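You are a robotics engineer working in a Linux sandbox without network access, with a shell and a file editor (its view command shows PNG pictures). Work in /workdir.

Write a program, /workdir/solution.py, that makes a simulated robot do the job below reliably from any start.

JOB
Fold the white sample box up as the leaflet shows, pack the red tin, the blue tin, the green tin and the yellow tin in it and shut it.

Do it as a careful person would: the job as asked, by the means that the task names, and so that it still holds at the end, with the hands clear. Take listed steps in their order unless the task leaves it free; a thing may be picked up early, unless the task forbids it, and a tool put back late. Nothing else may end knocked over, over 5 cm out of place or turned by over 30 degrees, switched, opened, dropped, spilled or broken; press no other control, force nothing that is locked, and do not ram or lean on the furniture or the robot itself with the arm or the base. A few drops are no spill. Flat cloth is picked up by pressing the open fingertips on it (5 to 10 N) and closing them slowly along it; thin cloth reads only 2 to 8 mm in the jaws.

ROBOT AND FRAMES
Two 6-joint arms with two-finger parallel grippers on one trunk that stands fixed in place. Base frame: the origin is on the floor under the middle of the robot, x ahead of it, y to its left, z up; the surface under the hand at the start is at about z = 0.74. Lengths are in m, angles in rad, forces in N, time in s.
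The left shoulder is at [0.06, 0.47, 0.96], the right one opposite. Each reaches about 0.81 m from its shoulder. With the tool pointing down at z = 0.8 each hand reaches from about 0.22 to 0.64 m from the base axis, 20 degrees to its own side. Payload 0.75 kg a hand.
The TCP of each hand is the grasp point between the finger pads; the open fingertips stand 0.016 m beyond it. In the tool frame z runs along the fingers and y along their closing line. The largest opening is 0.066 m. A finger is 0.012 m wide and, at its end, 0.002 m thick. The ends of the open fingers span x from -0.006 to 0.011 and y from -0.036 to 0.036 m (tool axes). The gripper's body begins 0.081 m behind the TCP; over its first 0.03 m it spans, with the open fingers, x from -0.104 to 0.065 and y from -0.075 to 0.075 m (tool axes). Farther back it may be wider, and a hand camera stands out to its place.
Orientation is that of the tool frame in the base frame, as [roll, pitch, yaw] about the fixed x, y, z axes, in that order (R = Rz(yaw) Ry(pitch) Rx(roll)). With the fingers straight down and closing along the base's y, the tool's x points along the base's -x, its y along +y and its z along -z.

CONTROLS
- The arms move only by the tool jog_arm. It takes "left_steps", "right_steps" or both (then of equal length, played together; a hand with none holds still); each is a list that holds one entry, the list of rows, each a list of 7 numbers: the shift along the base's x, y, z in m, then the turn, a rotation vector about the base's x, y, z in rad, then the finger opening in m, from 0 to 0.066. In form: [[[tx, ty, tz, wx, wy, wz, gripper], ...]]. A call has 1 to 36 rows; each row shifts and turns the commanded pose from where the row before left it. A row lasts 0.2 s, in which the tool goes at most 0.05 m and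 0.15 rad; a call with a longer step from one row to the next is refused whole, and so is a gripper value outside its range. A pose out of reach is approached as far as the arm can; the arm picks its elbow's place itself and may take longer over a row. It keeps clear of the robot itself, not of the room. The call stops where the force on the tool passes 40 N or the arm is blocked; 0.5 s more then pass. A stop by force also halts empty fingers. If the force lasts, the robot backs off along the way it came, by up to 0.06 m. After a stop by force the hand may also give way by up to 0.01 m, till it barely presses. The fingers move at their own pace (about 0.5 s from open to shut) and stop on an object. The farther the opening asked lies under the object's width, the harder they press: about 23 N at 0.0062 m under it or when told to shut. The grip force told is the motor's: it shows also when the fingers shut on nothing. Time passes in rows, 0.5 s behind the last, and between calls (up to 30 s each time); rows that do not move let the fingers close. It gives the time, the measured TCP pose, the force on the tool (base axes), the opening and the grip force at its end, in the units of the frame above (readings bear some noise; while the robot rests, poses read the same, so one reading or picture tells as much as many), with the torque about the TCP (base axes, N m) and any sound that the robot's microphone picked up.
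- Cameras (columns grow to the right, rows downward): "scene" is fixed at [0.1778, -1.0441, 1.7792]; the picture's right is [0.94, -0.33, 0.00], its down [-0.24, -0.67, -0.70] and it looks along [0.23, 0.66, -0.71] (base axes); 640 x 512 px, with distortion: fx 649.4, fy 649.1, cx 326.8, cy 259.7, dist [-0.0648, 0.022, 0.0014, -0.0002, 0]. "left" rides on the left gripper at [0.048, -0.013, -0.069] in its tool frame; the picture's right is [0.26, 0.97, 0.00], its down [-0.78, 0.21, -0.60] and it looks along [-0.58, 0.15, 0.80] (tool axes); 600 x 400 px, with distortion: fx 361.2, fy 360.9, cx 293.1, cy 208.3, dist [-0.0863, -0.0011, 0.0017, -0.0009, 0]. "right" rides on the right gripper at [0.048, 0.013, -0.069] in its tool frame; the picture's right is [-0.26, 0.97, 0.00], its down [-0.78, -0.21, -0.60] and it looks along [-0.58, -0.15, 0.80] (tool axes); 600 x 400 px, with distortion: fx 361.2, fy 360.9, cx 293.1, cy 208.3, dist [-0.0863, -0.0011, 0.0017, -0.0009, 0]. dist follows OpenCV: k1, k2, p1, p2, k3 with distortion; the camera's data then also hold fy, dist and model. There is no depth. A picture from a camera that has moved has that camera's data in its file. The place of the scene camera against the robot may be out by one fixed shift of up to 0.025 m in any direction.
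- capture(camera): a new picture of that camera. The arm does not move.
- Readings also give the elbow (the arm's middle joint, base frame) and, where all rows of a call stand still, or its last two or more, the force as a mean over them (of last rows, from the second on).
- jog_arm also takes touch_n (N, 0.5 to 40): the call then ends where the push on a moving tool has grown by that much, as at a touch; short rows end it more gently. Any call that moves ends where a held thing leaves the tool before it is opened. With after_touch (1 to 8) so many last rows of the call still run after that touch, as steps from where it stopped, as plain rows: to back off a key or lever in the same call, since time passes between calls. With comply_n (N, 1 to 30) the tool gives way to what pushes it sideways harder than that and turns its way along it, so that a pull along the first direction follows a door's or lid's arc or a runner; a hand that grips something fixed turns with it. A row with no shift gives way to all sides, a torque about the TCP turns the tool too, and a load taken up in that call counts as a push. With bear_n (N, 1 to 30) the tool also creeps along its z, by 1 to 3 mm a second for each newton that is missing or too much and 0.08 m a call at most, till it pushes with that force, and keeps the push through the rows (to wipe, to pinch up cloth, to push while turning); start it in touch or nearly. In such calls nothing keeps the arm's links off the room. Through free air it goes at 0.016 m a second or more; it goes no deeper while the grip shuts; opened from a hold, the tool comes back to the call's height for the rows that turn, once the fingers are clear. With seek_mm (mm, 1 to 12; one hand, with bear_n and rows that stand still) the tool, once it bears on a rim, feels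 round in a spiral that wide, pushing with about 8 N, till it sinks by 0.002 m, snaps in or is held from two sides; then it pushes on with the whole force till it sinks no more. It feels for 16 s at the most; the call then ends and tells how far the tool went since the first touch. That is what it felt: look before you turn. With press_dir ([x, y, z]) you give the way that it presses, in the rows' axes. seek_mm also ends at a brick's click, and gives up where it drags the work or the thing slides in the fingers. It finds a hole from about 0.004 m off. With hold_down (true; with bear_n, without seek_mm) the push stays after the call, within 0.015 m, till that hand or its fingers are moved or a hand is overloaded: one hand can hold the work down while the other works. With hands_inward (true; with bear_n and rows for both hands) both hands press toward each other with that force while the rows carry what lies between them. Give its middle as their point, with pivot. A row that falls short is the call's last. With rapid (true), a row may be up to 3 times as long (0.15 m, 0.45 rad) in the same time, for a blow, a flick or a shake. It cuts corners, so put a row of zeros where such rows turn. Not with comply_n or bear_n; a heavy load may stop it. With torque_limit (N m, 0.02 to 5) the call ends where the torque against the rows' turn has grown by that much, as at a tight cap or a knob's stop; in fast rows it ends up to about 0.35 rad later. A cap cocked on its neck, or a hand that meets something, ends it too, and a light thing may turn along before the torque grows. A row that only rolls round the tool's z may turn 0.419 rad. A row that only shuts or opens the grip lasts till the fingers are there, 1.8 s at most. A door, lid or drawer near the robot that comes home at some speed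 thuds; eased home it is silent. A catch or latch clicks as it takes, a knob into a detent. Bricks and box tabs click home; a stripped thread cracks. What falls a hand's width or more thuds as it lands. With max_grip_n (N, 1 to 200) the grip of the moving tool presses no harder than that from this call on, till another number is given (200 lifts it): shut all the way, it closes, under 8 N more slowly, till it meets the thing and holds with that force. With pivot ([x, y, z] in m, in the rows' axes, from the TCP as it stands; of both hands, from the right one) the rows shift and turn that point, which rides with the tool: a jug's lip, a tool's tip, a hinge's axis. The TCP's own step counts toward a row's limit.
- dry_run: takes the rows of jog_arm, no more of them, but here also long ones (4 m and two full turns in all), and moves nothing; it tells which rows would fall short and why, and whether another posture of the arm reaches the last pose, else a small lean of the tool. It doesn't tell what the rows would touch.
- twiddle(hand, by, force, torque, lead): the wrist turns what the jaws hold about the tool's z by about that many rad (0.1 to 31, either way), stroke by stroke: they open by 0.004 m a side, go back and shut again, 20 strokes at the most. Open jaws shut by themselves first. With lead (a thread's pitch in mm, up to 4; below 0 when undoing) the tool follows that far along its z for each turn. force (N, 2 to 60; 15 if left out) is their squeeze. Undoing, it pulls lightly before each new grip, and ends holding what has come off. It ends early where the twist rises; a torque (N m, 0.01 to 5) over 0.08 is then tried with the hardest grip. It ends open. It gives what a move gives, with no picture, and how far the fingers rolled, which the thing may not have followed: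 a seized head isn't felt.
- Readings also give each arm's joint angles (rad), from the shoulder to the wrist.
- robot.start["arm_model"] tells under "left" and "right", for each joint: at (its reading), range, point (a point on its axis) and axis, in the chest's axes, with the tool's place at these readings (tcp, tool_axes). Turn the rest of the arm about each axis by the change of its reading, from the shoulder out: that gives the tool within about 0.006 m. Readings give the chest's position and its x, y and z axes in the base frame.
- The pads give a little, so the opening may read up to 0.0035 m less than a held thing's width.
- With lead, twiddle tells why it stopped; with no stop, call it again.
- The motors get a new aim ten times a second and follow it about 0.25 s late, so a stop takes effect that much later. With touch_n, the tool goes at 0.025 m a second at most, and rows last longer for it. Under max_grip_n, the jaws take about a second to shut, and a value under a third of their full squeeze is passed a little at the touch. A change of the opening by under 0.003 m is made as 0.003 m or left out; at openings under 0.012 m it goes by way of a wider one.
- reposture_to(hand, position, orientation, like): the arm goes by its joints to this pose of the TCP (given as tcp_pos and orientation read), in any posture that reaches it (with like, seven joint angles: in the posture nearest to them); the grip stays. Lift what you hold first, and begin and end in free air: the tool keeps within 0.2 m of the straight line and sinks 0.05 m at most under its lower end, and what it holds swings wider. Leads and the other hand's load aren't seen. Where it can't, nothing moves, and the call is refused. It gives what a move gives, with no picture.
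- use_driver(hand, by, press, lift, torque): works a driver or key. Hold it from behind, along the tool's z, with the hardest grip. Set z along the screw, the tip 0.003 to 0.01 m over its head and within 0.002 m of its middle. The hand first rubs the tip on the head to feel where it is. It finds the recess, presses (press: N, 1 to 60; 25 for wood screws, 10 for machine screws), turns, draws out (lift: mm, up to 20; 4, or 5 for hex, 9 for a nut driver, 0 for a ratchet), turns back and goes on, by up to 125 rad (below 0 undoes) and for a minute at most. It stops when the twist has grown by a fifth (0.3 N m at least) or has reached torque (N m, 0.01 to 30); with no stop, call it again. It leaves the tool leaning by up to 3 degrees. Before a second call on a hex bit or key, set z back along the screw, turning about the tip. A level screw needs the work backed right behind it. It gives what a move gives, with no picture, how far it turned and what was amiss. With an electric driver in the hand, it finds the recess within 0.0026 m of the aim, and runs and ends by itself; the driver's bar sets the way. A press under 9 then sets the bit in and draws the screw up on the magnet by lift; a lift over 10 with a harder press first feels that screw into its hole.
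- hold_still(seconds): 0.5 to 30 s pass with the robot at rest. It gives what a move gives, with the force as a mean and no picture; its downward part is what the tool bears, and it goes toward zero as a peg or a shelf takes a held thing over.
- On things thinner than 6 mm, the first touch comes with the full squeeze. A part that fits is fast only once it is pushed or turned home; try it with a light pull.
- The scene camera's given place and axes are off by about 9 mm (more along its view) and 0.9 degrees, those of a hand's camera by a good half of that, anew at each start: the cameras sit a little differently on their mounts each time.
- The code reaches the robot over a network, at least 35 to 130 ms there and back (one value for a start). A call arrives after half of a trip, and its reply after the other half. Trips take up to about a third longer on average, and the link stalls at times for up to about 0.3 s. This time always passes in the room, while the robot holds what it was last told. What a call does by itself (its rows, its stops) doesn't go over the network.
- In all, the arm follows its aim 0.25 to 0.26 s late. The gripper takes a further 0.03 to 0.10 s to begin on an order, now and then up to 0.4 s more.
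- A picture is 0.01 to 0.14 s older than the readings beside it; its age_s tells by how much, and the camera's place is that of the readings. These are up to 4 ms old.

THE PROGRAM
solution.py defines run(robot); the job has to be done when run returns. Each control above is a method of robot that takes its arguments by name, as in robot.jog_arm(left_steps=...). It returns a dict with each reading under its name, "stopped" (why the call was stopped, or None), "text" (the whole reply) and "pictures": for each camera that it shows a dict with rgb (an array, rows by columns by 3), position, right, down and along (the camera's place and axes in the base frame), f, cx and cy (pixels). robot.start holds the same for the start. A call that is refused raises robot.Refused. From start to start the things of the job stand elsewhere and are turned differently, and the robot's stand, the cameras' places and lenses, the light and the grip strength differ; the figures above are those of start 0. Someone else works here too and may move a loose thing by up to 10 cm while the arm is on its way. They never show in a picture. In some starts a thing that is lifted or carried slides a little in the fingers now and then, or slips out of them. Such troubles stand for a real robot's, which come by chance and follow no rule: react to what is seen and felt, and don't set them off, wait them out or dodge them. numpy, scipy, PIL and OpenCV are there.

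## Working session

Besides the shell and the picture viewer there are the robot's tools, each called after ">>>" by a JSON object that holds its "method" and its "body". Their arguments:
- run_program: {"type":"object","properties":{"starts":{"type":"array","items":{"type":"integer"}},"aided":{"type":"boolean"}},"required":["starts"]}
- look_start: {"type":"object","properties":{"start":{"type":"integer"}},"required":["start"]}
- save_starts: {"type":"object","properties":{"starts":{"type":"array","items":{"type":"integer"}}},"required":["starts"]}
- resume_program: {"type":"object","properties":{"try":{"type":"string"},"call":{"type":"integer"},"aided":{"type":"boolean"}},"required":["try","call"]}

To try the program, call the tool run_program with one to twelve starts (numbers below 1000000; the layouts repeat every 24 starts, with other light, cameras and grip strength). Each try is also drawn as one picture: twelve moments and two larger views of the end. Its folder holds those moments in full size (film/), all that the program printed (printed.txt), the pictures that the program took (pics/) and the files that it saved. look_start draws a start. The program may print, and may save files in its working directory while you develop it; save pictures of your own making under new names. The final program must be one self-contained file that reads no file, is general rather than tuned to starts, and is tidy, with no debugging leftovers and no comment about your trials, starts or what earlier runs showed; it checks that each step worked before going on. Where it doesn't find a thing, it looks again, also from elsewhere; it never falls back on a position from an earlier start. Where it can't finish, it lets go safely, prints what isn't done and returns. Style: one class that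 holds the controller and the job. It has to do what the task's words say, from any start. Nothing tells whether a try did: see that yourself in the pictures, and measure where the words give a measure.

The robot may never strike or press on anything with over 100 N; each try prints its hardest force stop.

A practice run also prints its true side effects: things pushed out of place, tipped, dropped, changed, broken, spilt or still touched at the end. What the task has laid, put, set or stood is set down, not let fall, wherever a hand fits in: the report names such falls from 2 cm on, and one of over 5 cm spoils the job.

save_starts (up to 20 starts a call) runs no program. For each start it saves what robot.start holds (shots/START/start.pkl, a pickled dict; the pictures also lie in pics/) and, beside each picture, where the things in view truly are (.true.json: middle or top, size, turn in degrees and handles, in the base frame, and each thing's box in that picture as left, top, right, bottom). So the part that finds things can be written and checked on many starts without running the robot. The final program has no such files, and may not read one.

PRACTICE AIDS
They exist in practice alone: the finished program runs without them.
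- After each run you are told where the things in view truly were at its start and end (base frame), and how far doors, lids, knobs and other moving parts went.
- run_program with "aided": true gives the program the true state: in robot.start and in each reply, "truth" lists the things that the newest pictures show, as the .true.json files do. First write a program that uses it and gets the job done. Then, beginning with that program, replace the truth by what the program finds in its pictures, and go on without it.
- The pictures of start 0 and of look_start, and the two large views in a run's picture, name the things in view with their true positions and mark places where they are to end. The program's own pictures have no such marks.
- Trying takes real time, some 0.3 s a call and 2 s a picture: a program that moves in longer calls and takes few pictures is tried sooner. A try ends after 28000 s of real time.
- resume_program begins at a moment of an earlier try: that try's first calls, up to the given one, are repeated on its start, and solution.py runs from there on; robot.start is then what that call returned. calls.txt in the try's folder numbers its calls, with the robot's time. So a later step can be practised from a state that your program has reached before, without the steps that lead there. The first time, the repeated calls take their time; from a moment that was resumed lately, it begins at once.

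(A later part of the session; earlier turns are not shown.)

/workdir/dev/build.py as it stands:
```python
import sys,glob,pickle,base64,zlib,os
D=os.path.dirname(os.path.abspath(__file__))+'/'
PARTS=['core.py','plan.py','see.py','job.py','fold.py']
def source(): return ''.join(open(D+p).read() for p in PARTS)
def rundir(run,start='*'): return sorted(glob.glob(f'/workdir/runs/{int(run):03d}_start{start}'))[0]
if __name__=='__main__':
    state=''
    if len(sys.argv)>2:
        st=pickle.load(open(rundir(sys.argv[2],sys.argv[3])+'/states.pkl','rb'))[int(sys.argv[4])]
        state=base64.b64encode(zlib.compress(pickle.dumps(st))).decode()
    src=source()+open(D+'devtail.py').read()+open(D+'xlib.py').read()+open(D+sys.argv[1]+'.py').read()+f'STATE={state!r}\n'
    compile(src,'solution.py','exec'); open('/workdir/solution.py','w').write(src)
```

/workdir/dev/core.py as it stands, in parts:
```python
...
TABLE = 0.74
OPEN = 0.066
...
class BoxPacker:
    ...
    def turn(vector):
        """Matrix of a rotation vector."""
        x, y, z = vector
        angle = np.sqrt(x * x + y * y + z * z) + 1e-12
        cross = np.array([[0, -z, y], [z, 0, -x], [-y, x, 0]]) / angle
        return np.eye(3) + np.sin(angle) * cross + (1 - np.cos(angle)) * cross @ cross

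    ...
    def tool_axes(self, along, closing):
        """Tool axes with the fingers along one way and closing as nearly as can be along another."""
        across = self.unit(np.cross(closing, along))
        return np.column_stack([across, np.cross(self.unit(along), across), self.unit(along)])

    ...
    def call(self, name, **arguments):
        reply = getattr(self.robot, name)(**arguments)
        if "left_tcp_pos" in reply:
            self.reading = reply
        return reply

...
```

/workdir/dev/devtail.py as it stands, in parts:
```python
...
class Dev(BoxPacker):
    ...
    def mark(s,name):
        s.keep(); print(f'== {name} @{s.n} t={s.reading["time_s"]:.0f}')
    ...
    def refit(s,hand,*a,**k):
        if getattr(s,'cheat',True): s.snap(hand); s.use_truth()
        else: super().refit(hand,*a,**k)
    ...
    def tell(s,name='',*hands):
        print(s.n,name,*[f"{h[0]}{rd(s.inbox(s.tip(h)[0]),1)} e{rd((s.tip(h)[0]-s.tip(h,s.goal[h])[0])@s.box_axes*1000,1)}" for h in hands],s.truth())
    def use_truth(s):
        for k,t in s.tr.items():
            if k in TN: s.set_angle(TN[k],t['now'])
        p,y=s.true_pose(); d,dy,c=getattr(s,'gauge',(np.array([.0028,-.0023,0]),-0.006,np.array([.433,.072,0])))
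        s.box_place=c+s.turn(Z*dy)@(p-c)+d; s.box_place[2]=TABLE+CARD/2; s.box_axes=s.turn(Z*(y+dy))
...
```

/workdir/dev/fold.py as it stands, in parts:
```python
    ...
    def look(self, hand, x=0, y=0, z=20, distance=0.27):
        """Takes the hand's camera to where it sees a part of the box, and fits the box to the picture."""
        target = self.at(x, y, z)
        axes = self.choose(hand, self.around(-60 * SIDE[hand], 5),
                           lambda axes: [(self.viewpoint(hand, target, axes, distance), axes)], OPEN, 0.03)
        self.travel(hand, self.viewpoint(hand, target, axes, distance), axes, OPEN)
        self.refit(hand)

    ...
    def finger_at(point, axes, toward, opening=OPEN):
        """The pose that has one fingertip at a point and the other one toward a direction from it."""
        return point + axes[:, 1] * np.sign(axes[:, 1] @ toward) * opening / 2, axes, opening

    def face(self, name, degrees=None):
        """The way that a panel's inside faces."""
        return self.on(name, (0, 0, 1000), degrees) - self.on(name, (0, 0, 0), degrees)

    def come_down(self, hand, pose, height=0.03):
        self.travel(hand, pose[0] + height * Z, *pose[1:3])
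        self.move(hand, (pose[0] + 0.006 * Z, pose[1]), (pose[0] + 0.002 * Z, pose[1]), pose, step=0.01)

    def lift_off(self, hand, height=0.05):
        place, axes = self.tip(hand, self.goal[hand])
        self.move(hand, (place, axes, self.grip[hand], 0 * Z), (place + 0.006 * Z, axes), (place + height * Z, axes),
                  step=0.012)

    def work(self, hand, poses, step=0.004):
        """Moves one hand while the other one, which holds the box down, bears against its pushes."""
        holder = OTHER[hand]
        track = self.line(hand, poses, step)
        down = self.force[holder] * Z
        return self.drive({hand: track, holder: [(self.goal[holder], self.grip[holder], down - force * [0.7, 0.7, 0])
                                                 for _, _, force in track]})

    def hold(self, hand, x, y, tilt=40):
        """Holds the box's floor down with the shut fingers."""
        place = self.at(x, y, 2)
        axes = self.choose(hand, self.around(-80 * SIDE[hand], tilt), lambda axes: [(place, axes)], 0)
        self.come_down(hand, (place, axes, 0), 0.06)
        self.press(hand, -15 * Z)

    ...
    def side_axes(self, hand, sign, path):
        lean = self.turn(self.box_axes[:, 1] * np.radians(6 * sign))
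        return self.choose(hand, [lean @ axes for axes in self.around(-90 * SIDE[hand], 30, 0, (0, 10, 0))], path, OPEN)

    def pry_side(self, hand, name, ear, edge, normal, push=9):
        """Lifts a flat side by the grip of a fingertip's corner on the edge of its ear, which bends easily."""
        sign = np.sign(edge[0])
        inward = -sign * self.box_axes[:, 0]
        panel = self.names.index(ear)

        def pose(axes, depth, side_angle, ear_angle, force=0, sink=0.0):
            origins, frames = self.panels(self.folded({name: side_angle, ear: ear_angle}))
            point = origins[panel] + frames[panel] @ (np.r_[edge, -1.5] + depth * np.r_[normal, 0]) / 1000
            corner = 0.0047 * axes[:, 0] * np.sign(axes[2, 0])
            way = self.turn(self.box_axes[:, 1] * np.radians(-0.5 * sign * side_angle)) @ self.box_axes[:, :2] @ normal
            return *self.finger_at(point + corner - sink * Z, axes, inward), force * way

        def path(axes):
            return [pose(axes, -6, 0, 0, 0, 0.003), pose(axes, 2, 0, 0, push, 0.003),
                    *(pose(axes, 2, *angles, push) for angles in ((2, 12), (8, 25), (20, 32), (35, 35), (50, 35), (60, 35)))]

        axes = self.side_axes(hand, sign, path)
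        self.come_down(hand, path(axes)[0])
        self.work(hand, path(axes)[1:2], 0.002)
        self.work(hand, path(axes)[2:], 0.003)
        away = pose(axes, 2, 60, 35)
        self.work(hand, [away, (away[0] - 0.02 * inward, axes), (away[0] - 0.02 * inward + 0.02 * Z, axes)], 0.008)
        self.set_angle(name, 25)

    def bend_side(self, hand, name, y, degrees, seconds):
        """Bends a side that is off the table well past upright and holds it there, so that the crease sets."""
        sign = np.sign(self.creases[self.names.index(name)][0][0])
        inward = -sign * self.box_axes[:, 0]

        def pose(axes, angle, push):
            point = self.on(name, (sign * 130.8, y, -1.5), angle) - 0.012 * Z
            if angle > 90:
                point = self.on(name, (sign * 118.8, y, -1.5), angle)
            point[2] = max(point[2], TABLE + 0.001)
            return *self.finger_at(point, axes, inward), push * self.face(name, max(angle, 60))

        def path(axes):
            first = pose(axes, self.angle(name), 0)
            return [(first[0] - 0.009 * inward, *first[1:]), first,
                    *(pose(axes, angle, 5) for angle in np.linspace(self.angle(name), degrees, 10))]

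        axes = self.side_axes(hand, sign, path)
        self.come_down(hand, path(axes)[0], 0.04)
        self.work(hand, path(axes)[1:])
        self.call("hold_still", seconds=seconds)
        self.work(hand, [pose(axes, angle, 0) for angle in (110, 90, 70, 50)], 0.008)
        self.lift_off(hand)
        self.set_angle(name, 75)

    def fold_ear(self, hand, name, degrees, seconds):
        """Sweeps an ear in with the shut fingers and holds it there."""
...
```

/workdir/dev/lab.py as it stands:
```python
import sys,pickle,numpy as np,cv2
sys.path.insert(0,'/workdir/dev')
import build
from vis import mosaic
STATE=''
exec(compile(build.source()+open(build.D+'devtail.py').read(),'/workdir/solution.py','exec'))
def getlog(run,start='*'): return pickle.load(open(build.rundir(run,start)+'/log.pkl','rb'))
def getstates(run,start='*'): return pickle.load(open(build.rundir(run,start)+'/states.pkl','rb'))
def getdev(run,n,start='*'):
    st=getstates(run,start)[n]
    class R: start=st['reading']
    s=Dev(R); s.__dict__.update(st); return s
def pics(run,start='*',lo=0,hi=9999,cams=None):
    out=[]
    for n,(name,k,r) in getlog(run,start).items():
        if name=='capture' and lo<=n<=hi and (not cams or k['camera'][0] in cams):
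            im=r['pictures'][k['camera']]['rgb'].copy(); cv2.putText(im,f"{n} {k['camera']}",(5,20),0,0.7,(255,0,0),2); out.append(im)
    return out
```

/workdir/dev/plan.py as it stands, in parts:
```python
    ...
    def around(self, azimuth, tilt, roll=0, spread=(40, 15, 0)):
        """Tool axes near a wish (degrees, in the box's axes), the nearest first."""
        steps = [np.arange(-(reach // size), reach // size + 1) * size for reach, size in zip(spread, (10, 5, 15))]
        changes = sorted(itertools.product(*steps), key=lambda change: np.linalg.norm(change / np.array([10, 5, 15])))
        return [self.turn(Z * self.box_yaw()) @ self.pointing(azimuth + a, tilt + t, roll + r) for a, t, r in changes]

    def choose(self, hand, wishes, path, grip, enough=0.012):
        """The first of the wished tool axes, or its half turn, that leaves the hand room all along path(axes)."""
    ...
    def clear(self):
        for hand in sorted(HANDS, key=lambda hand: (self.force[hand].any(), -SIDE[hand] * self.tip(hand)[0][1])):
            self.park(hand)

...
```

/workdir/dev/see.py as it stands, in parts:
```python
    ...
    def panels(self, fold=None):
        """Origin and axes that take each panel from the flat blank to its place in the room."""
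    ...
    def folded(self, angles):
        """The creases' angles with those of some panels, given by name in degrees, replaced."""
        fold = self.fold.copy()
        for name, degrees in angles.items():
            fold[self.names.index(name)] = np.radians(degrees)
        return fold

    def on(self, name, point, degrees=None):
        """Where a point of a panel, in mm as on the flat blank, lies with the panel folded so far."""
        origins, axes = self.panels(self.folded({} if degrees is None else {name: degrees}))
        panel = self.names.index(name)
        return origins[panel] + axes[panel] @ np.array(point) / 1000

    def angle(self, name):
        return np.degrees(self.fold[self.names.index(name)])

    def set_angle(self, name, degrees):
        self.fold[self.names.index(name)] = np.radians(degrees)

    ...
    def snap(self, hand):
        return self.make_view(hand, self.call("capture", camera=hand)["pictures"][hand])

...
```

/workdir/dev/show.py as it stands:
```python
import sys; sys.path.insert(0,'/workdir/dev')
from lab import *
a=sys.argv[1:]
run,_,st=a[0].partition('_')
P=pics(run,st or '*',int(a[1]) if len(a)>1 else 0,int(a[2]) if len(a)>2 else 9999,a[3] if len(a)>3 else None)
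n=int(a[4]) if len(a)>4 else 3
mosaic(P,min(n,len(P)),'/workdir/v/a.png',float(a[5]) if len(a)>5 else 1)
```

```bash
cd /workdir; cat $(ls -d runs/* | tail -1)/notes.txt
```

```text
50: r[-64, -394, 279] e[0, 0, -1] g66 F13 box [399, 15, 742] y-1 t0  <travel
51: l[-2, -93, 58] e[-2, 2, -4] g0 F16 box [399, 15, 742] y-1 t0  <travel
52: l[0, -97, 6] e[0, -2, 4] g0 F16 box [399, 14, 742] y-1 t0  <come_down
53: l[1, -98, 5] e[1, -3, 3] g0 F30 box [399, 14, 742] y0 t0  <hold
54: r[102, -98, 36] e[0, 1, 3] g66 F8 box [399, 14, 742] y0 t0  <travel
55: r[102, -99, 5] e[-1, 0, 2] g66 F18 box [399, 14, 742] y0 t0  <come_down
56: l[0, -97, 5] e[1, -3, 3] g0 F27 r[95, -98, 7] e[0, 1, 4] g66 F33 box [400, 13, 742] y-1 t0 sR=2 feR=2 <work
57: l[0, -97, 5] e[1, -4, 3] g0 F27 r[94, -98, 15] e[0, 1, 2] g66 F31 box [400, 13, 742] y-1 t0 sR=8 feR=13 <work
58: l[0, -97, 5] e[1, -4, 3] g0 F28 r[92, -97, 23] e[-1, 0, 1] g66 F28 box [400, 13, 742] y-1 t0 sR=14 feR=26 <work
59: l[0, -97, 5] e[1, -4, 3] g0 F28 r[86, -96, 33] e[-2, 1, 2] g66 F27 box [400, 13, 742] y-1 t0 sR=25 feR=36 <work
60: l[0, -97, 5] e[1, -4, 3] g0 F28 r[78, -94, 41] e[-2, 1, 2] g66 F25 box [400, 13, 742] y-1 t0 sR=38 feR=43 <work
61: l[1, -97, 5] e[2, -4, 3] g0 F24 r[67, -93, 46] e[-5, 3, 2] g66 F23 box [400, 13, 742] y-1 t0 sR=54 feR=47 <work
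62: l[1, -97, 5] e[2, -4, 3] g0 F24 r[60, -93, 47] e[-6, 3, 2] g66 F21 box [400, 12, 742] y-1 t0 sR=64 feR=48 <work
63: l[1, -97, 5] e[2, -4, 3] g0 F24 r[64, -95, 47] e[-2, 1, 2] g66 F7 box [400, 12, 742] y-1 t0 sR=30 feR=22 <work
64: l[1, -97, 5] e[2, -4, 3] g0 F23 r[84, -96, 47] e[-1, 0, 2] g66 F19 box [401, 12, 742] y-1 t0 sR=30 feR=22 <work
65: l[1, -97, 5] e[2, -4, 3] g0 F24 r[85, -97, 64] e[-1, -1, -2] g66 F8 box [401, 12, 742] y-1 t0 sR=30 feR=22 <work
67: r[-64, -393, 280] e[0, -1, 0] g66 F11 box [401, 12, 742] y-1 t0 sR=30 feR=22 <travel
68: l[-3, -94, 71] e[-2, -2, -1] g0 F7 box [400, 13, 742] y-1 t0 sR=30 feR=22 <lift_off
69: l[-81, 368, 278] e[1, 0, -2] g66 F11 box [400, 13, 742] y-1 t0 sR?=30 feR?=22 <travel
70: l[-1, -50, 59] e[-1, 1, -3] g0 F8 box [400, 13, 742] y-1 t0 sR=30 feR=22 <travel
71: l[2, -53, 6] e[2, -2, 4] g0 F11 box [401, 12, 741] y-1 t0 sR=30 feR=22 <come_down
72: l[2, -54, 5] e[2, -3, 3] g0 F29 box [401, 11, 741] y-1 t0 sR=30 feR=22 <hold
73: r[-100, -116, 34] e[-3, 0, 1] g66 F5 box [401, 11, 741] y-1 t0 sR=30 feR=22 <travel
74: r[-99, -115, 5] e[-1, 0, 2] g66 F11 box [401, 11, 741] y-1 t0 sR=30 feR=22 <come_down
75: l[2, -53, 5] e[2, -3, 3] g0 F26 r[-93, -110, 8] e[-3, 2, 4] g66 F27 box [401, 11, 741] y-1 t0 sR=30 feR=22 <work
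76: l[1, -53, 5] e[2, -3, 3] g0 F27 r[-83, -113, 19] e[7, -2, 4] g66 F10 box [401, 11, 741] y-1 t0 sR=30 feR=22 <work
77: l[1, -53, 5] e[2, -3, 3] g0 F27 r[-80, -110, 31] e[8, -1, 4] g66 F7 box [401, 11, 741] y-1 t0 sR=30 feR=22 <work
78: l[1, -53, 5] e[2, -3, 3] g0 F27 r[-73, -109, 39] e[9, -2, 3] g66 F8 box [401, 11, 741] y-1 t0 sR=30 feR=22 <work
79: l[1, -53, 5] e[2, -3, 3] g0 F26 r[-66, -108, 44] e[7, -2, 1] g66 F8 box [401, 11, 741] y-1 t0 sR=30 feR=22 <work
80: l[1, -53, 5] e[2, -3, 3] g0 F28 r[-57, -109, 47] e[7, -3, 3] g66 F13 box [401, 11, 741] y-1 t0 sR=30 feR=22 <work
81: l[1, -53, 6] e[2, -3, 4] g0 F28 r[-52, -108, 46] e[6, -2, 1] g66 F13 box [401, 11, 741] y-1 t0 sR=30 feR=22 <work
82: l[2, -53, 5] e[2, -3, 3] g0 F28 r[-54, -107, 47] e[3, -1, 1] g66 F8 box [401, 11, 741] y-1 t0 sR=30 feR=22 <work
83: l[2, -53, 5] e[2, -3, 3] g0 F29 r[-78, -107, 45] e[0, -1, -1] g66 F16 box [401, 11, 741] y-1 t0 sR=30 feR=22 <work
84: l[2, -53, 5] e[2, -3, 3] g0 F28 r[-78, -107, 64] e[-1, -1, -1] g66 F13 box [401, 11, 741] y-1 t0 sR=30 feR=22 <work
```

View /workdir/runs/020_start7/film.png

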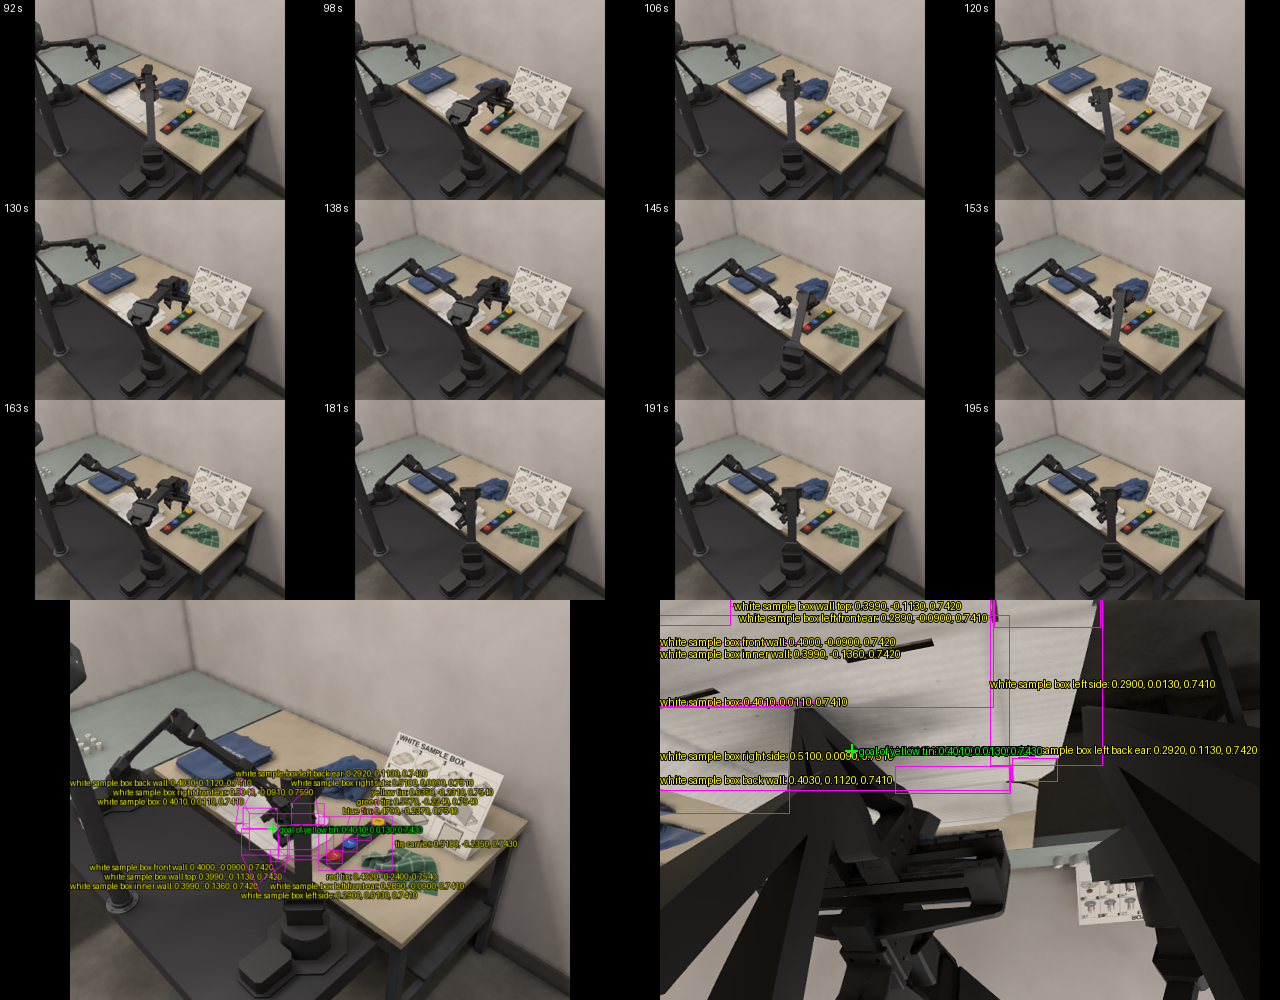

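```bash
cd /workdir
python3 - <<'E'
p='/workdir/dev/fold.py'; s=open(p).read()
a=s.index('    def pry_side'); b=s.index('    def bend_side')
s=s[:a]+'''    def pry_side(self, hand, name, push=10):
        """Lifts a flat side by the grip of a fingertip's corner on the edge of its ear, which bends easily."""
        ear = name.replace("side", "front ear")
        sign = np.sign(self.creases[self.names.index(name)][0][0])
        inward = -sign * self.box_axes[:, 0]

        def pose(axes, depth, side_angle, ear_angle, force=0, down=0):
            point = self.on(ear, (sign * (128.9 - depth), -103, -1.5), {name: side_angle, ear: ear_angle})
            corner = 0.0047 * axes[:, 0] * np.sign(axes[2, 0])
            way = self.turn(self.box_axes[:, 1] * np.radians(-0.5 * sign * side_angle)) @ inward
            return *self.finger_at(point + corner, axes, inward), force * way - down * Z

        def path(axes):
            return [pose(axes, -6, 0, 0), pose(axes, -4, 0, 0, 0, 3), pose(axes, 2, 0, 0, push, 4),
                    *(pose(axes, 2, *angles, push) for angles in ((3, 12), (10, 25), (22, 35), (35, 42), (60, 47)))]

        axes = self.side_axes(hand, sign, path)
        self.come_down(hand, path(axes)[0])
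        self.work(hand, path(axes)[1:], 0.003)
        away = pose(axes, 2, 60, 47)
        self.work(hand, [away, (away[0] - 0.02 * inward, axes), (away[0] - 0.02 * inward + 0.02 * Z, axes)], 0.008)
        self.set_angle(name, 30)

'''+s[b:]
open(p,'w').write(s)
p='/workdir/dev/see.py'; s=open(p).read()
s=s.replace('''        """Where a point of a panel, in mm as on the flat blank, lies with the panel folded so far."""
        origins, axes = self.panels(self.folded({} if degrees is None else {name: degrees}))
''','''        """Where a point of a panel, in mm as on the flat blank, lies with this panel, or those named, folded so."""
        angles = degrees if isinstance(degrees, dict) else {} if degrees is None else {name: degrees}
        origins, axes = self.panels(self.folded(angles))
''')
open(p,'w').write(s)
E
cat > dev/x6.py <<'E'
def exp(s):
    s.clear(); s.hold('left',0,-95); s.use_truth()
    for n in('side right','side left'):
        s.pry_side('right',n); s.refit('right'); s.tell('pried')
    s.mark('pried')
    s.clear(); s.hold('left',0,20); s.look('right')
    for n,sec in(('side right',10),('side left',30)):
        s.bend_side('right',n,-30,140,sec); s.refit('right'); s.look('right'); s.tell('bent'); s.mark(n)
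    for n,d,sec in(('front ear right',170,1),('front ear left',170,10)):
        s.fold_ear('right',n,d,sec); s.look('right'); s.tell(n)
    s.mark('front ears')
    s.clear(); s.hold('right',0,0); s.look('left')
    for n,d,sec in(('back ear right',150,1),('back ear left',170,1)):
        s.fold_ear('left',n,d,sec); s.look('left'); s.tell(n)
    s.clear()
E
python3 dev/build.py x6 18 7 49 && python3 dev/fake.py
```

```text
   !! arm gap 0.0
57 pried box [399, 15, 742] y-1 t0 
   !! arm gap 0.004
61 pried box [399, 15, 742] y-1 t0 
== pried @61 t=40
77 bent box [399, 15, 742] y-1 t0 
== side right @77 t=94
84 bent box [399, 15, 742] y-1 t0 
== side left @84 t=117
92 front ear right box [399, 15, 742] y-1 t0 
99 front ear left box [399, 15, 742] y-1 t0 
== front ears @99 t=167
113 back ear right box [399, 15, 742] y-1 t0 
120 back ear left box [399, 15, 742] y-1 t0 
```

>>> {"method": "resume_program", "body": {"try": "018_start7", "call": 49, "aided": true}}

```text
start 7: the program ran to its end; ended at 424 s after 85 calls; force stops 0; side effects: none; picture: runs/021_start7/film.png
truly, at the start (base frame, m): white sample box middle [0.433, 0.072, 0.741], turned 1.0 degrees; red tin middle [0.402, -0.24, 0.754], turned -100.0 degrees; white sample box inside top [0.433, 0.074, 0.743], turned 1.0 degrees; blue tin middle [0.479, -0.237, 0.754], turned -91.0 degrees; green tin middle [0.557, -0.234, 0.754], turned -82.0 degrees; yellow tin middle [0.635, -0.231, 0.754], turned -73.0 degrees; white sample box left side middle [0.321, 0.07, 0.741], turned to 0.0 degrees (shut 90.0, open 0.0); tin carrier middle [0.518, -0.235, 0.743], turned -88.0 degrees; green cloth middle [0.51, -0.414, 0.758], its own corners [[0.488, -0.306, 0.741], [0.493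, -0.423, 0.745], [0.501, -0.579, 0.741], [0.6, -0.346, 0.741]], 38% lying open; white sample box left front ear middle [0.324, -0.032, 0.741], turned to -0.0 degrees (shut 90.0, open 0.0); white sample box left back ear middle [0.32, 0.17, 0.741], turned to 0.0 degrees (shut 90.0, open 0.0); white sample box front wall middle [0.435, -0.029, 0.741], turned to -0.0 degrees (shut 90.0, open 0.0); white sample box wall top middle [0.436, -0.052, 0.741], turned to -0.0 degrees (shut 90.0, open 0.0); white sample box back wall middle [0.43, 0.174, 0.741], turned to -0.0 degrees (shut 90.0, open 0.0); white sample box inner wall middle [0.436, -0.074, 0.741], turned to -0.0 degrees (shut 90.0, open 0.0); white sample box right side middle [0.544, 0.075, 0.741], turned to 0.0 degrees (shut 90.0, open 0.0)
truly, at the end (base frame, m): white sample box middle [0.403, 0.014, 0.742], turned -2.0 degrees; red tin middle [0.402, -0.24, 0.754], turned -100.0 degrees; white sample box inside top [0.403, 0.015, 0.743], turned -2.0 degrees; blue tin middle [0.479, -0.237, 0.754], turned -91.0 degrees; green tin middle [0.557, -0.234, 0.754], turned -82.0 degrees; yellow tin middle [0.635, -0.231, 0.754], turned -73.0 degrees; white sample box lid flap middle [0.414, 0.302, 0.741], turned to 0.0 degrees (shut 90.0, open 0.0); green cloth middle [0.51, -0.414, 0.758], its own corners [[0.488, -0.306, 0.741], [0.493, -0.423, 0.745], [0.501, -0.579, 0.741], [0.6, -0.346, 0.741]], 38% lying open; white sample box left lid wing middle [0.309, 0.217, 0.742], turned to 0.0 degrees (shut 90.0, open 0.0); white sample box lid middle [0.411, 0.211, 0.742], turned to 0.0 degrees (shut 90.0, open 0.0); folded blue t-shirt middle [0.537, 0.522, 0.769], turned -89.0 degrees; tin carrier middle [0.518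, -0.235, 0.743], turned -88.0 degrees; folded blue t-shirt middle [0.542, 0.527, 0.749], turned -91.0 degrees; white sample box right lid wing middle [0.512, 0.209, 0.742], turned to 0.0 degrees (shut 90.0, open 0.0); white sample box left back ear middle [0.32, 0.095, 0.771], turned to 89.9 degrees (shut 90.0, open 0.0); white sample box inner wall middle [0.397, -0.133, 0.742], turned to 0.0 degrees (shut 90.0, open 0.0)
truly, parts that move: white sample box left side turns from 90 (shut) to 0 (open) degrees: 0 at the start, 0 to 96.2 on the way, 51.5 at the end; white sample box left front ear turns from 90 (shut) to 0 (open) degrees: -0 at the start, -0 to 158.3 on the way, 94.3 at the end; white sample box left back ear turns from 90 (shut) to 0 (open) degrees: 0 at the start, 0 to 164.6 on the way, 89.9 at the end; white sample box front wall turns from 90 (shut) to 0 (open) degrees: -0 at the start, -0 to 0.7 on the way, 0 at the end; white sample box wall top turns from 90 (shut) to 0 (open) degrees: -0 at the start, -0 to -0 on the way, 0 at the end; white sample box back wall turns from 90 (shut) to 0 (open) degrees: -0 at the start, -0.7 to -0 on the way, -0 at the end; white sample box inner wall turns from 90 (shut) to 0 (open) degrees: -0 at the start, -0 to -0 on the way, 0 at the end; white sample box right side turns from 90 (shut) to 0 (open) degrees: 0 at the start, 0 to 95.1 on the way, 50.1 at the end
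58 pried box [400, 13, 742] y-1 t0 sR=30 feR=27
63 pried box [400, 12, 742] y-1 t0 sL=31 feL=25 sR=30 feR=27
== pried @63 t=167
82 bent box [398, 7, 741] y-4 t0 sL=31 feL=25 sR=55 feR=27
== side right @82 t=233
91 bent box [404, 10, 741] y-2 t0 sL=56 feL=22 sR=55 feR=27
== side left @91 t=288
99 front ear right box [404, 10, 741] y-2 t0 sL=56 feL=22 sR=48 feR=86
107 front ear left box [404, 10, 741] y-2 t0 sL=50 feL=94 sR=48 feR=86
== front ears @107 t=340
123 back ear right box [403, 14, 741] y-2 t0 sL=50 feL=94 sR=50 beR=80 feR=86
131 back ear left box [403, 14, 741] y-2 t0 sL=52 feL=94 beL=90 sR=50 beR=80 feR=86
== end @134 t=424
```

```bash
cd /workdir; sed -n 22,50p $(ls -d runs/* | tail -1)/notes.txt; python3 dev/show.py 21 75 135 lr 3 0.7
```

```text
74: r[101, -31, 13] e[-1, -1, 2] g66 F24 box [402, 11, 741] y-1 t0 sL=31 feL=25 sR=30 feR=27 <come_down
75: l[-2, 14, 6] e[0, -7, 4] g0 F24 r[52, -35, 33] e[13, -5, 9] g66 F31 box [399, 7, 741] y-3 t0 sL=31 feL=25 sR=95 feR=27 <work
76: box [398, 7, 742] y-4 t0 sL=31 feL=25 sR=95 feR=27 <bend_side
77: l[-3, 14, 6] e[-1, -8, 4] g0 F25 r[84, -31, 24] e[-1, -1, 2] g66 F25 box [398, 7, 741] y-4 t0 sL=31 feL=25 sR=55 feR=27 <work
78: r[85, -31, 71] e[0, -1, -1] g66 F8 box [398, 7, 741] y-4 t0 sL=31 feL=25 sR=55 feR=27 <lift_off
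80: r[-91, -128, 166] e[-33, -63, -5] g66 F16 box [398, 7, 741] y-4 t0 sL=31 feL=25 sR=55 feR=27 <travel
81: r[-59, -67, 172] e[-1, -1, 2] g66 F20 box [398, 7, 741] y-4 t0 sL=31 feL=25 sR=55 feR=27 <travel
83: r[-103, -30, 54] e[-1, 0, 2] g66 F7 box [398, 7, 741] y-4 t0 sL=31 feL=25 sR=55 feR=27 <travel
84: r[-103, -30, 15] e[-1, 0, 3] g66 F6 box [398, 7, 741] y-4 t0 sL=31 feL=25 sR=55 feR=27 <come_down
85: l[2, 20, 6] e[2, -6, 4] g0 F24 r[-56, -26, 26] e[-17, 4, 2] g66 F26 box [401, 9, 741] y-3 t0 sL=96 feL=25 sR=55 feR=27 <work
86: box [404, 10, 741] y-3 t0 sL=96 feL=22 sR=55 feR=27 <bend_side
87: l[5, 21, 6] e[5, -4, 4] g0 F21 r[-86, -32, 21] e[-1, -2, -1] g66 F7 box [404, 10, 741] y-2 t0 sL=56 feL=22 sR=55 feR=27 <work
88: r[-88, -31, 71] e[-3, -1, -1] g66 F10 box [404, 10, 741] y-2 t0 sL=56 feL=22 sR=55 feR=27 <lift_off
90: r[-60, -66, 172] e[-1, 0, 1] g66 F12 box [404, 10, 741] y-2 t0 sL=56 feL=22 sR=55 feR=27 <travel
92: r[110, -111, 69] e[-1, 0, 2] g0 F5 box [404, 10, 741] y-2 t0 sL=56 feL?=22 sR=55 feR=27 <travel
93: r[110, -111, 19] e[0, 0, 3] g0 F6 box [404, 10, 741] y-2 t0 sL=56 feL?=22 sR=55 feR=26 <come_down
94: l[0, 18, 6] e[4, -4, 4] g0 F22 r[93, -50, 29] e[0, -1, 1] g0 F29 box [404, 10, 741] y-2 t0 sL=56 feL=22 sR=48 feR=158 <work
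95: box [404, 10, 741] y-2 t0 sL=56 feL=22 sR=48 feR=158 <fold_ear
96: l[0, 18, 6] e[4, -4, 4] g0 F23 r[85, -100, 34] e[0, 1, 0] g0 F25 box [404, 10, 741] y-2 t0 sL=56 feL?=22 sR=48 feR=86 <work
97: r[84, -102, 73] e[-1, -1, 0] g0 F9 box [404, 10, 741] y-2 t0 sL=56 feL=22 sR=48 feR=86 <lift_off
98: r[-60, -66, 171] e[-1, 0, 0] g66 F18 box [404, 10, 741] y-2 t0 sL=56 feL=22 sR=48 feR=86 <travel
100: r[-113, -109, 67] e[-1, 0, 3] g0 F7 box [404, 10, 741] y-2 t0 sL=56 feL=22 sR=48 feR=86 <travel
101: r[-113, -110, 17] e[-1, -1, 3] g0 F7 box [404, 10, 741] y-2 t0 sL=56 feL=22 sR=48 feR=86 <come_down
102: l[0, 18, 6] e[4, -4, 4] g0 F22 r[-94, -50, 29] e[-1, -1, 1] g0 F17 box [404, 10, 741] y-2 t0 sL=51 feL=157 sR=48 feR=86 <work
103: box [404, 10, 741] y-2 t0 sL=50 feL=158 sR=48 feR=86 <fold_ear
104: l[0, 18, 6] e[4, -4, 4] g0 F21 r[-85, -101, 34] e[-1, 0, 0] g0 F18 box [404, 10, 741] y-2 t0 sL=50 feL=94 sR=48 feR=86 <work
105: r[-85, -103, 72] e[-1, -2, -1] g0 F8 box [404, 10, 741] y-2 t0 sL=50 feL=94 sR=48 feR=86 <lift_off
106: r[-59, -65, 172] e[-1, 0, 2] g66 F7 box [404, 10, 741] y-2 t0 sL=50 feL=94 sR=48 feR=86 <travel
108: r[-59, -390, 279] e[0, 1, -1] g66 F12 box [404, 10, 741] y-2 t0 sL=50 feL=94 sR=48 feR=86 <travel
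```

View /workdir/v/a.png

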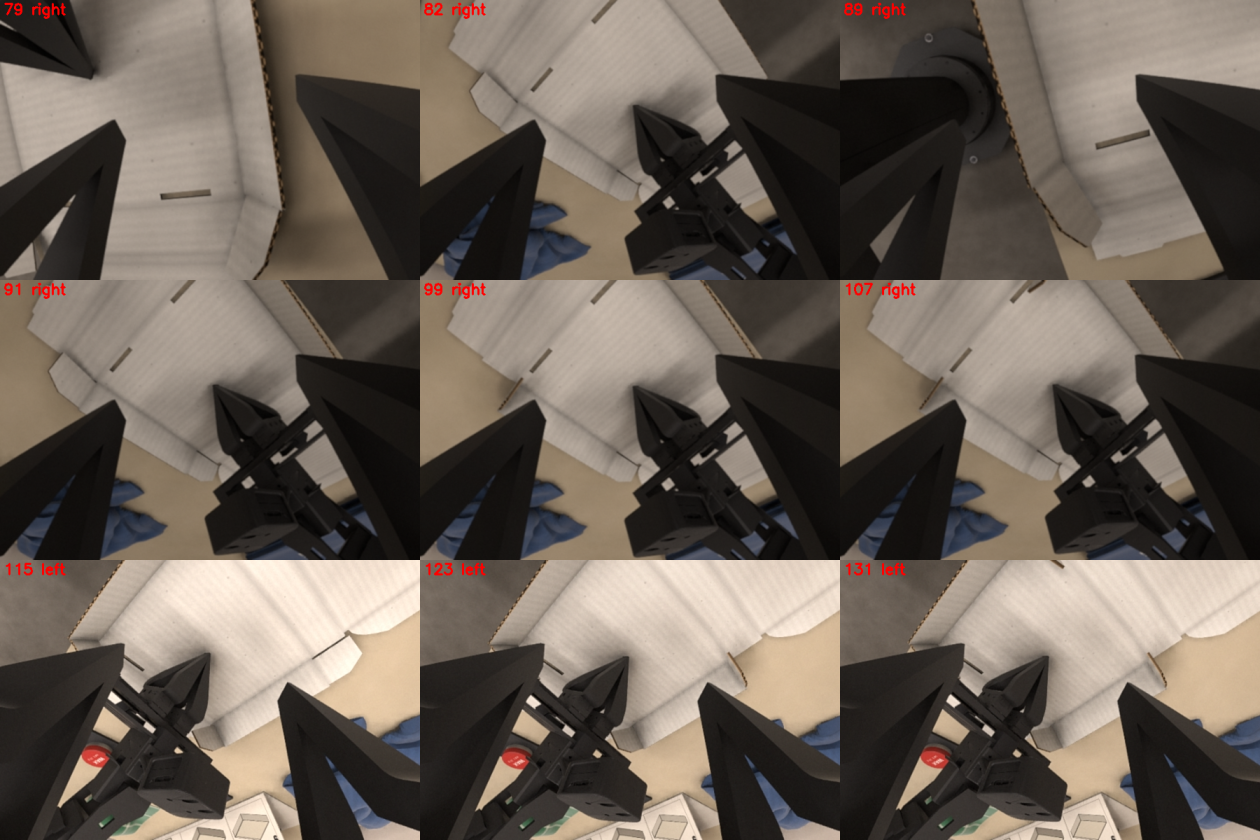

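```bash
cd /workdir
python3 - <<'E'
p='/workdir/dev/fold.py'; s=open(p).read()
a=s.index('    def pry_side'); b=s.index('    def bend_side')
s=s[:a]+'''    def pry_side(self, hand, name, y, push=12):
        """Lifts a flat side by the grip of a fingertip's corner on its edge."""
        sign = np.sign(self.creases[self.names.index(name)][0][0])
        inward = -sign * self.box_axes[:, 0]

        def pose(axes, depth, angle, force=0, lift=0):
            point = self.on(name, (sign * (130.8 - depth), y, -1.5), angle)
            corner = 0.0047 * axes[:, 0] * np.sign(axes[2, 0])
            bend = self.turn(self.box_axes[:, 1] * np.radians(-sign * angle))
            return *self.finger_at(point + corner, axes, inward), bend @ (force * inward + lift * Z)

        def path(axes):
            return [pose(axes, -6, 0), pose(axes, -4, 0, 0, -3), pose(axes, 1, 0, push, -4),
                    *(pose(axes, 1, angle, push, 2) for angle in (5, 15, 25, 35))]

        axes = self.side_axes(hand, sign, path)
        self.come_down(hand, path(axes)[0])
        self.work(hand, path(axes)[1:], 0.003)
        away = pose(axes, 1, 35)
        self.work(hand, [away, (away[0] - 0.015 * inward, axes), (away[0] - 0.015 * inward + 0.02 * Z, axes)], 0.008)
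        self.set_angle(name, 18)

'''+s[b:]
open(p,'w').write(s)
E
cat > dev/x6.py <<'E'
def exp(s):
    s.clear(); s.hold('left',0,-20); s.use_truth()
    for n in('side right','side left'):
        for N in (5,8,11,14):
            s.pry_side('right',n,-25,N); s.refit('right'); s.tell(f'pried {N}')
            if s.angle(n)>8: break
    s.mark('pried')
    s.clear(); s.hold('left',0,20); s.look('right')
    for n,sec in(('side right',4),('side left',10)):
        s.bend_side('right',n,-20,140,sec); s.refit('right'); s.look('right'); s.tell('bent'); s.mark(n)
    for n,d,sec in(('front ear right',165,2),('front ear left',160,5)):
        s.fold_ear('right',n,d,sec); s.look('right'); s.tell(n)
    s.mark('front ears')
    s.clear(); s.hold('right',0,0); s.look('left')
    for n,d,sec in(('back ear right',150,3),('back ear left',160,2)):
        s.fold_ear('left',n,d,sec); s.look('left'); s.tell(n)
    s.clear()
E
python3 dev/build.py x6 18 7 49 && python3 dev/fake.py | grep '!!'
```

```text
(no output)
```

>>> {"method": "resume_program", "body": {"try": "018_start7", "call": 49, "aided": true}}

```text
start 7: the program ran to its end; ended at 438 s after 100 calls; force stops 0; side effects: none; picture: runs/022_start7/film.png
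truly, at the start (base frame, m): white sample box middle [0.433, 0.072, 0.741], turned 1.0 degrees; red tin middle [0.402, -0.24, 0.754], turned -100.0 degrees; white sample box inside top [0.433, 0.074, 0.743], turned 1.0 degrees; blue tin middle [0.479, -0.237, 0.754], turned -91.0 degrees; green tin middle [0.557, -0.234, 0.754], turned -82.0 degrees; yellow tin middle [0.635, -0.231, 0.754], turned -73.0 degrees; white sample box left side middle [0.321, 0.07, 0.741], turned to 0.0 degrees (shut 90.0, open 0.0); tin carrier middle [0.518, -0.235, 0.743], turned -88.0 degrees; green cloth middle [0.51, -0.414, 0.758], its own corners [[0.488, -0.306, 0.741], [0.493, -0.423, 0.745], [0.501, -0.579, 0.741], [0.6, -0.346, 0.741]], 38% lying open; white sample box left front ear middle [0.324, -0.032, 0.741], turned to -0.0 degrees (shut 90.0, open 0.0); white sample box left back ear middle [0.32, 0.17, 0.741], turned to 0.0 degrees (shut 90.0, open 0.0); white sample box front wall middle [0.435, -0.029, 0.741], turned to -0.0 degrees (shut 90.0, open 0.0); white sample box wall top middle [0.436, -0.052, 0.741], turned to -0.0 degrees (shut 90.0, open 0.0); white sample box back wall middle [0.43, 0.174, 0.741], turned to -0.0 degrees (shut 90.0, open 0.0); white sample box inner wall middle [0.436, -0.074, 0.741], turned to -0.0 degrees (shut 90.0, open 0.0); white sample box right side middle [0.544, 0.075, 0.741], turned to 0.0 degrees (shut 90.0, open 0.0)
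truly, at the end (base frame, m): white sample box middle [0.401, 0.011, 0.742], turned -3.0 degrees; red tin middle [0.402, -0.24, 0.754], turned -100.0 degrees; white sample box inside top [0.401, 0.013, 0.743], turned -3.0 degrees; blue tin middle [0.479, -0.237, 0.754], turned -91.0 degrees; green tin middle [0.557, -0.234, 0.754], turned -82.0 degrees; yellow tin middle [0.635, -0.231, 0.754], turned -73.0 degrees; white sample box lid flap middle [0.418, 0.299, 0.741], turned to 0.0 degrees (shut 90.0, open 0.0); green cloth middle [0.51, -0.414, 0.758], its own corners [[0.488, -0.306, 0.741], [0.493, -0.423, 0.745], [0.501, -0.579, 0.741], [0.6, -0.346, 0.741]], 38% lying open; white sample box left lid wing middle [0.311, 0.216, 0.742], turned to 0.0 degrees (shut 90.0, open 0.0); white sample box lid middle [0.412, 0.208, 0.741], turned to 0.0 degrees (shut 90.0, open 0.0); folded blue t-shirt middle [0.537, 0.522, 0.769], turned -89.0 degrees; tin carrier middle [0.518, -0.235, 0.743], turned -88.0 degrees; folded blue t-shirt middle [0.542, 0.527, 0.749], turned -91.0 degrees; white sample box inner wall middle [0.393, -0.135, 0.742], turned to -0.0 degrees (shut 90.0, open 0.0); white sample box right lid wing middle [0.514, 0.205, 0.742], turned to 0.0 degrees (shut 90.0, open 0.0); white sample box left back ear middle [0.331, 0.094, 0.765], turned to 86.7 degrees (shut 90.0, open 0.0)
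truly, parts that move: white sample box left side turns from 90 (shut) to 0 (open) degrees: 0 at the start, 0 to 139 on the way, 76.8 at the end; white sample box left front ear turns from 90 (shut) to 0 (open) degrees: -0 at the start, -10 to 154.6 on the way, 89.8 at the end; white sample box left back ear turns from 90 (shut) to 0 (open) degrees: 0 at the start, -10 to 155.2 on the way, 86.7 at the end; white sample box front wall turns from 90 (shut) to 0 (open) degrees: -0 at the start, -0 to -0 on the way, 0 at the end; white sample box wall top turns from 90 (shut) to 0 (open) degrees: -0 at the start, -0 to -0 on the way, -0 at the end; white sample box back wall turns from 90 (shut) to 0 (open) degrees: -0 at the start, -0 to -0 on the way, -0 at the end; white sample box inner wall turns from 90 (shut) to 0 (open) degrees: -0 at the start, -0 to -0 on the way, -0 at the end; white sample box right side turns from 90 (shut) to 0 (open) degrees: 0 at the start, 0 to 135 on the way, 71.2 at the end
58 pried 5 box [400, 11, 741] y-1 t0 sR=2
63 pried 8 box [399, 10, 741] y-2 t0 sR=8
68 pried 11 box [399, 10, 741] y-2 t0 sR=16
73 pried 5 box [399, 10, 741] y-2 t0 sL=5 sR=16
78 pried 8 box [400, 10, 741] y-2 t0 sL=10 sR=16
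== pried @78 t=193
97 bent box [400, 8, 741] y-3 t0 sL=10 sR=78 beR=-1 feR=-1
== side right @97 t=253
106 bent box [401, 8, 741] y-3 t0 sL=82 sR=78 beR=-1 feR=-1
== side left @106 t=288
114 front ear right box [402, 8, 741] y-3 t0 sL=82 sR=70 beR=-1 feR=88
122 front ear left box [402, 8, 741] y-3 t0 sL=79 feL=90 sR=70 beR=-1 feR=88
== front ears @122 t=346
138 back ear right box [401, 11, 741] y-3 t0 sL=79 feL=90 sR=71 beR=85 feR=88
146 back ear left box [401, 11, 741] y-3 t0 sL=77 feL=90 beL=87 sR=71 beR=85 feR=88
== end @149 t=438
```

```bash
cd /workdir
cat > dev/x7.py <<'E'
def pry_front(s,hand,push=10):
    inward=s.box_axes[:,1]
    def pose(axes,depth,angle,force=0,lift=0):
        point=s.on('inner',(0,-163+depth,-1.5),{'rim':angle*.55,'inner':angle*.45})
        corner=0.0047*axes[:,0]*np.sign(axes[2,0])
        bend=s.turn(s.box_axes[:,0]*np.radians(-angle))
        return *s.finger_at(point+corner,axes,inward),bend@(force*inward+lift*Z)
    def path(axes):
        return [pose(axes,-6,0),pose(axes,-4,0,0,-3),pose(axes,1,0,push,-4),*(pose(axes,1,a,push,2) for a in(5,15,30,45,60))]
    lean=s.turn(s.box_axes[:,0]*np.radians(8))
    axes=s.choose(hand,[lean@A for A in s.around(0,5,0,(0,10,0))],path,OPEN)
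    s.come_down(hand,path(axes)[0]); s.work(hand,path(axes)[1:],0.003)
    away=pose(axes,1,60)
    s.work(hand,[away,(away[0]-0.025*inward,axes),(away[0]-0.025*inward+0.02*Z,axes)],0.008)
    return axes
def chain(f,r,i): return {'front':f,'rim':r,'inner':i}
def raise_front(s,hand,A0):
    inward=s.box_axes[:,1]
    def ax(t): return s.tool_axes(s.box_axes@[0,np.sin(np.radians(t)),-np.cos(np.radians(t))],A0[:,1])
    def pose(t,d,c,push):
        p=s.on('inner',(0,-127.5-d,-1.5),chain(*c)); p[2]=max(p[2],TABLE+0.003)
        return *s.finger_at(p,ax(t),inward),push*s.face('inner',chain(*c))
    c0=[s.angle(n) for n in('front','rim','inner')]
    first=pose(40,22,c0,0); first=(first[0]-(s.on('inner',(0,-149.5,-1.5))[2]-TABLE-0.003)*Z,*first[1:])
    s.come_down(hand,(first[0]-0.02*inward,*first[1:]),0.04)
    s.work(hand,[first,pose(40,20,(20,25,20),2),pose(40,20,(45,30,22),2),pose(40,20,(70,35,25),2),pose(35,22,(92,40,30),3),pose(25,24,(95,55,45),4),pose(15,24,(95,65,55),5)])
    s.snap(hand); s.call('hold_still',seconds=2)
    s.work(hand,[pose(25,24,(92,40,30),0),pose(35,24,(60,30,20),0),pose(35,24,(40,25,15),0)],0.008)
    s.lift_off(hand)
def exp(s):
    global SPLIT
    s.use_truth(); s.hold('left',0,10); s.use_truth()
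    A=pry_front(s,'right'); s.refit('right'); s.mark('pried'); s.tell()
    SPLIT=1
    raise_front(s,'right',A); s.refit('right'); s.tell(); s.look('right',0,-60)
E
python3 dev/build.py x7 22 7 149 && python3 dev/fake.py
```

```text
== pried @156 t=20
156  box [401, 11, 742] y-3 t0 sL?=77 feL?=90 beL?=87 sR?=71 beR?=85 feR?=88
   !! arm gap -0.008
   !! arm gap -0.009
   !! arm gap -0.02
   !! arm gap -0.02
   !! arm gap -0.007
171  box [401, 11, 742] y-3 t0 sL?=77 feL?=90 beL?=87 sR?=71 beR?=85 feR?=88
```

>>> {"method": "resume_program", "body": {"try": "022_start7", "call": 149, "aided": true}}

```text
start 7: the program ran to its end; ended at 489 s after 26 calls; force stops 1, the hardest at 40 N; side effects: none; picture: runs/023_start7/film.png
truly, at the start (base frame, m): white sample box middle [0.433, 0.072, 0.741], turned 1.0 degrees; red tin middle [0.402, -0.24, 0.754], turned -100.0 degrees; white sample box inside top [0.433, 0.074, 0.743], turned 1.0 degrees; blue tin middle [0.479, -0.237, 0.754], turned -91.0 degrees; green tin middle [0.557, -0.234, 0.754], turned -82.0 degrees; yellow tin middle [0.635, -0.231, 0.754], turned -73.0 degrees; white sample box left side middle [0.321, 0.07, 0.741], turned to 0.0 degrees (shut 90.0, open 0.0); tin carrier middle [0.518, -0.235, 0.743], turned -88.0 degrees; green cloth middle [0.51, -0.414, 0.758], its own corners [[0.488, -0.306, 0.741], [0.493, -0.423, 0.745], [0.501, -0.579, 0.741], [0.6, -0.346, 0.741]], 38% lying open; white sample box left front ear middle [0.324, -0.032, 0.741], turned to -0.0 degrees (shut 90.0, open 0.0); white sample box left back ear middle [0.32, 0.17, 0.741], turned to 0.0 degrees (shut 90.0, open 0.0); white sample box front wall middle [0.435, -0.029, 0.741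], turned to -0.0 degrees (shut 90.0, open 0.0); white sample box wall top middle [0.436, -0.052, 0.741], turned to -0.0 degrees (shut 90.0, open 0.0); white sample box back wall middle [0.43, 0.174, 0.741], turned to -0.0 degrees (shut 90.0, open 0.0); white sample box inner wall middle [0.436, -0.074, 0.741], turned to -0.0 degrees (shut 90.0, open 0.0); white sample box right side middle [0.544, 0.075, 0.741], turned to 0.0 degrees (shut 90.0, open 0.0)
truly, at the end (base frame, m): white sample box middle [0.408, 0.01, 0.742], turned -3.0 degrees; red tin middle [0.402, -0.24, 0.754], turned -100.0 degrees; white sample box inside top [0.408, 0.012, 0.743], turned -3.0 degrees; blue tin middle [0.479, -0.237, 0.754], turned -91.0 degrees; green tin middle [0.557, -0.234, 0.754], turned -82.0 degrees; yellow tin middle [0.635, -0.231, 0.754], turned -73.0 degrees; white sample box back wall middle [0.413, 0.112, 0.742], turned to -0.0 degrees (shut 90.0, open 0.0); white sample box left side middle [0.312, 0.015, 0.761], turned to 76.8 degrees (shut 90.0, open 0.0); white sample box left back ear middle [0.338, 0.094, 0.765], turned to 86.6 degrees (shut 90.0, open 0.0); white sample box right side middle [0.506, 0.006, 0.76], turned to 71.2 degrees (shut 90.0, open 0.0); white sample box right back ear middle [0.489, 0.087, 0.767], turned to 84.6 degrees (shut 90.0, open 0.0); white sample box left front ear middle [0.332, -0.064, 0.766], turned to 89.7 degrees (shut 90.0, open 0.0); white sample box front wall middle [0.403, -0.091, 0.742], turned to 0.2 degrees (shut 90.0, open 0.0); white sample box right front ear middle [0.479, -0.072, 0.768], turned to 88.3 degrees (shut 90.0, open 0.0); white sample box wall top middle [0.402, -0.114, 0.742], turned to -0.3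 degrees (shut 90.0, open 0.0); white sample box inner wall middle [0.401, -0.136, 0.742], turned to -0.0 degrees (shut 90.0, open 0.0)
truly, parts that move: white sample box left side turns from 90 (shut) to 0 (open) degrees: 0 at the start, 0 to 139 on the way, 76.8 at the end; white sample box left front ear turns from 90 (shut) to 0 (open) degrees: -0 at the start, -10 to 154.6 on the way, 89.7 at the end; white sample box left back ear turns from 90 (shut) to 0 (open) degrees: 0 at the start, -10 to 155.2 on the way, 86.6 at the end; white sample box front wall turns from 90 (shut) to 0 (open) degrees: -0 at the start, -0 to 5.8 on the way, 0.2 at the end; white sample box wall top turns from 90 (shut) to 0 (open) degrees: -0 at the start, -0.3 to 12.3 on the way, -0.3 at the end; white sample box back wall turns from 90 (shut) to 0 (open) degrees: -0 at the start, -0 to -0 on the way, -0 at the end; white sample box inner wall turns from 90 (shut) to 0 (open) degrees: -0 at the start, -0 to 11.5 on the way, -0 at the end; white sample box right side turns from 90 (shut) to 0 (open) degrees: 0 at the start, 0 to 135 on the way, 71.2 at the end
== pried @157 t=458
157  box [404, 8, 741] y-3 t0 sL=77 feL=90 beL=87 sR=71 beR=85 feR=88
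166 STOP stopped in row 4 (right hand): the force on the tool passed its limit at 40 N (the readings are from after the stop) (hand on the other arm); the commanded pose is now the measured one
173  box [408, 10, 742] y-3 t0 sL=77 feL=90 beL=87 sR=71 beR=85 feR=88
== end @175 t=489
```

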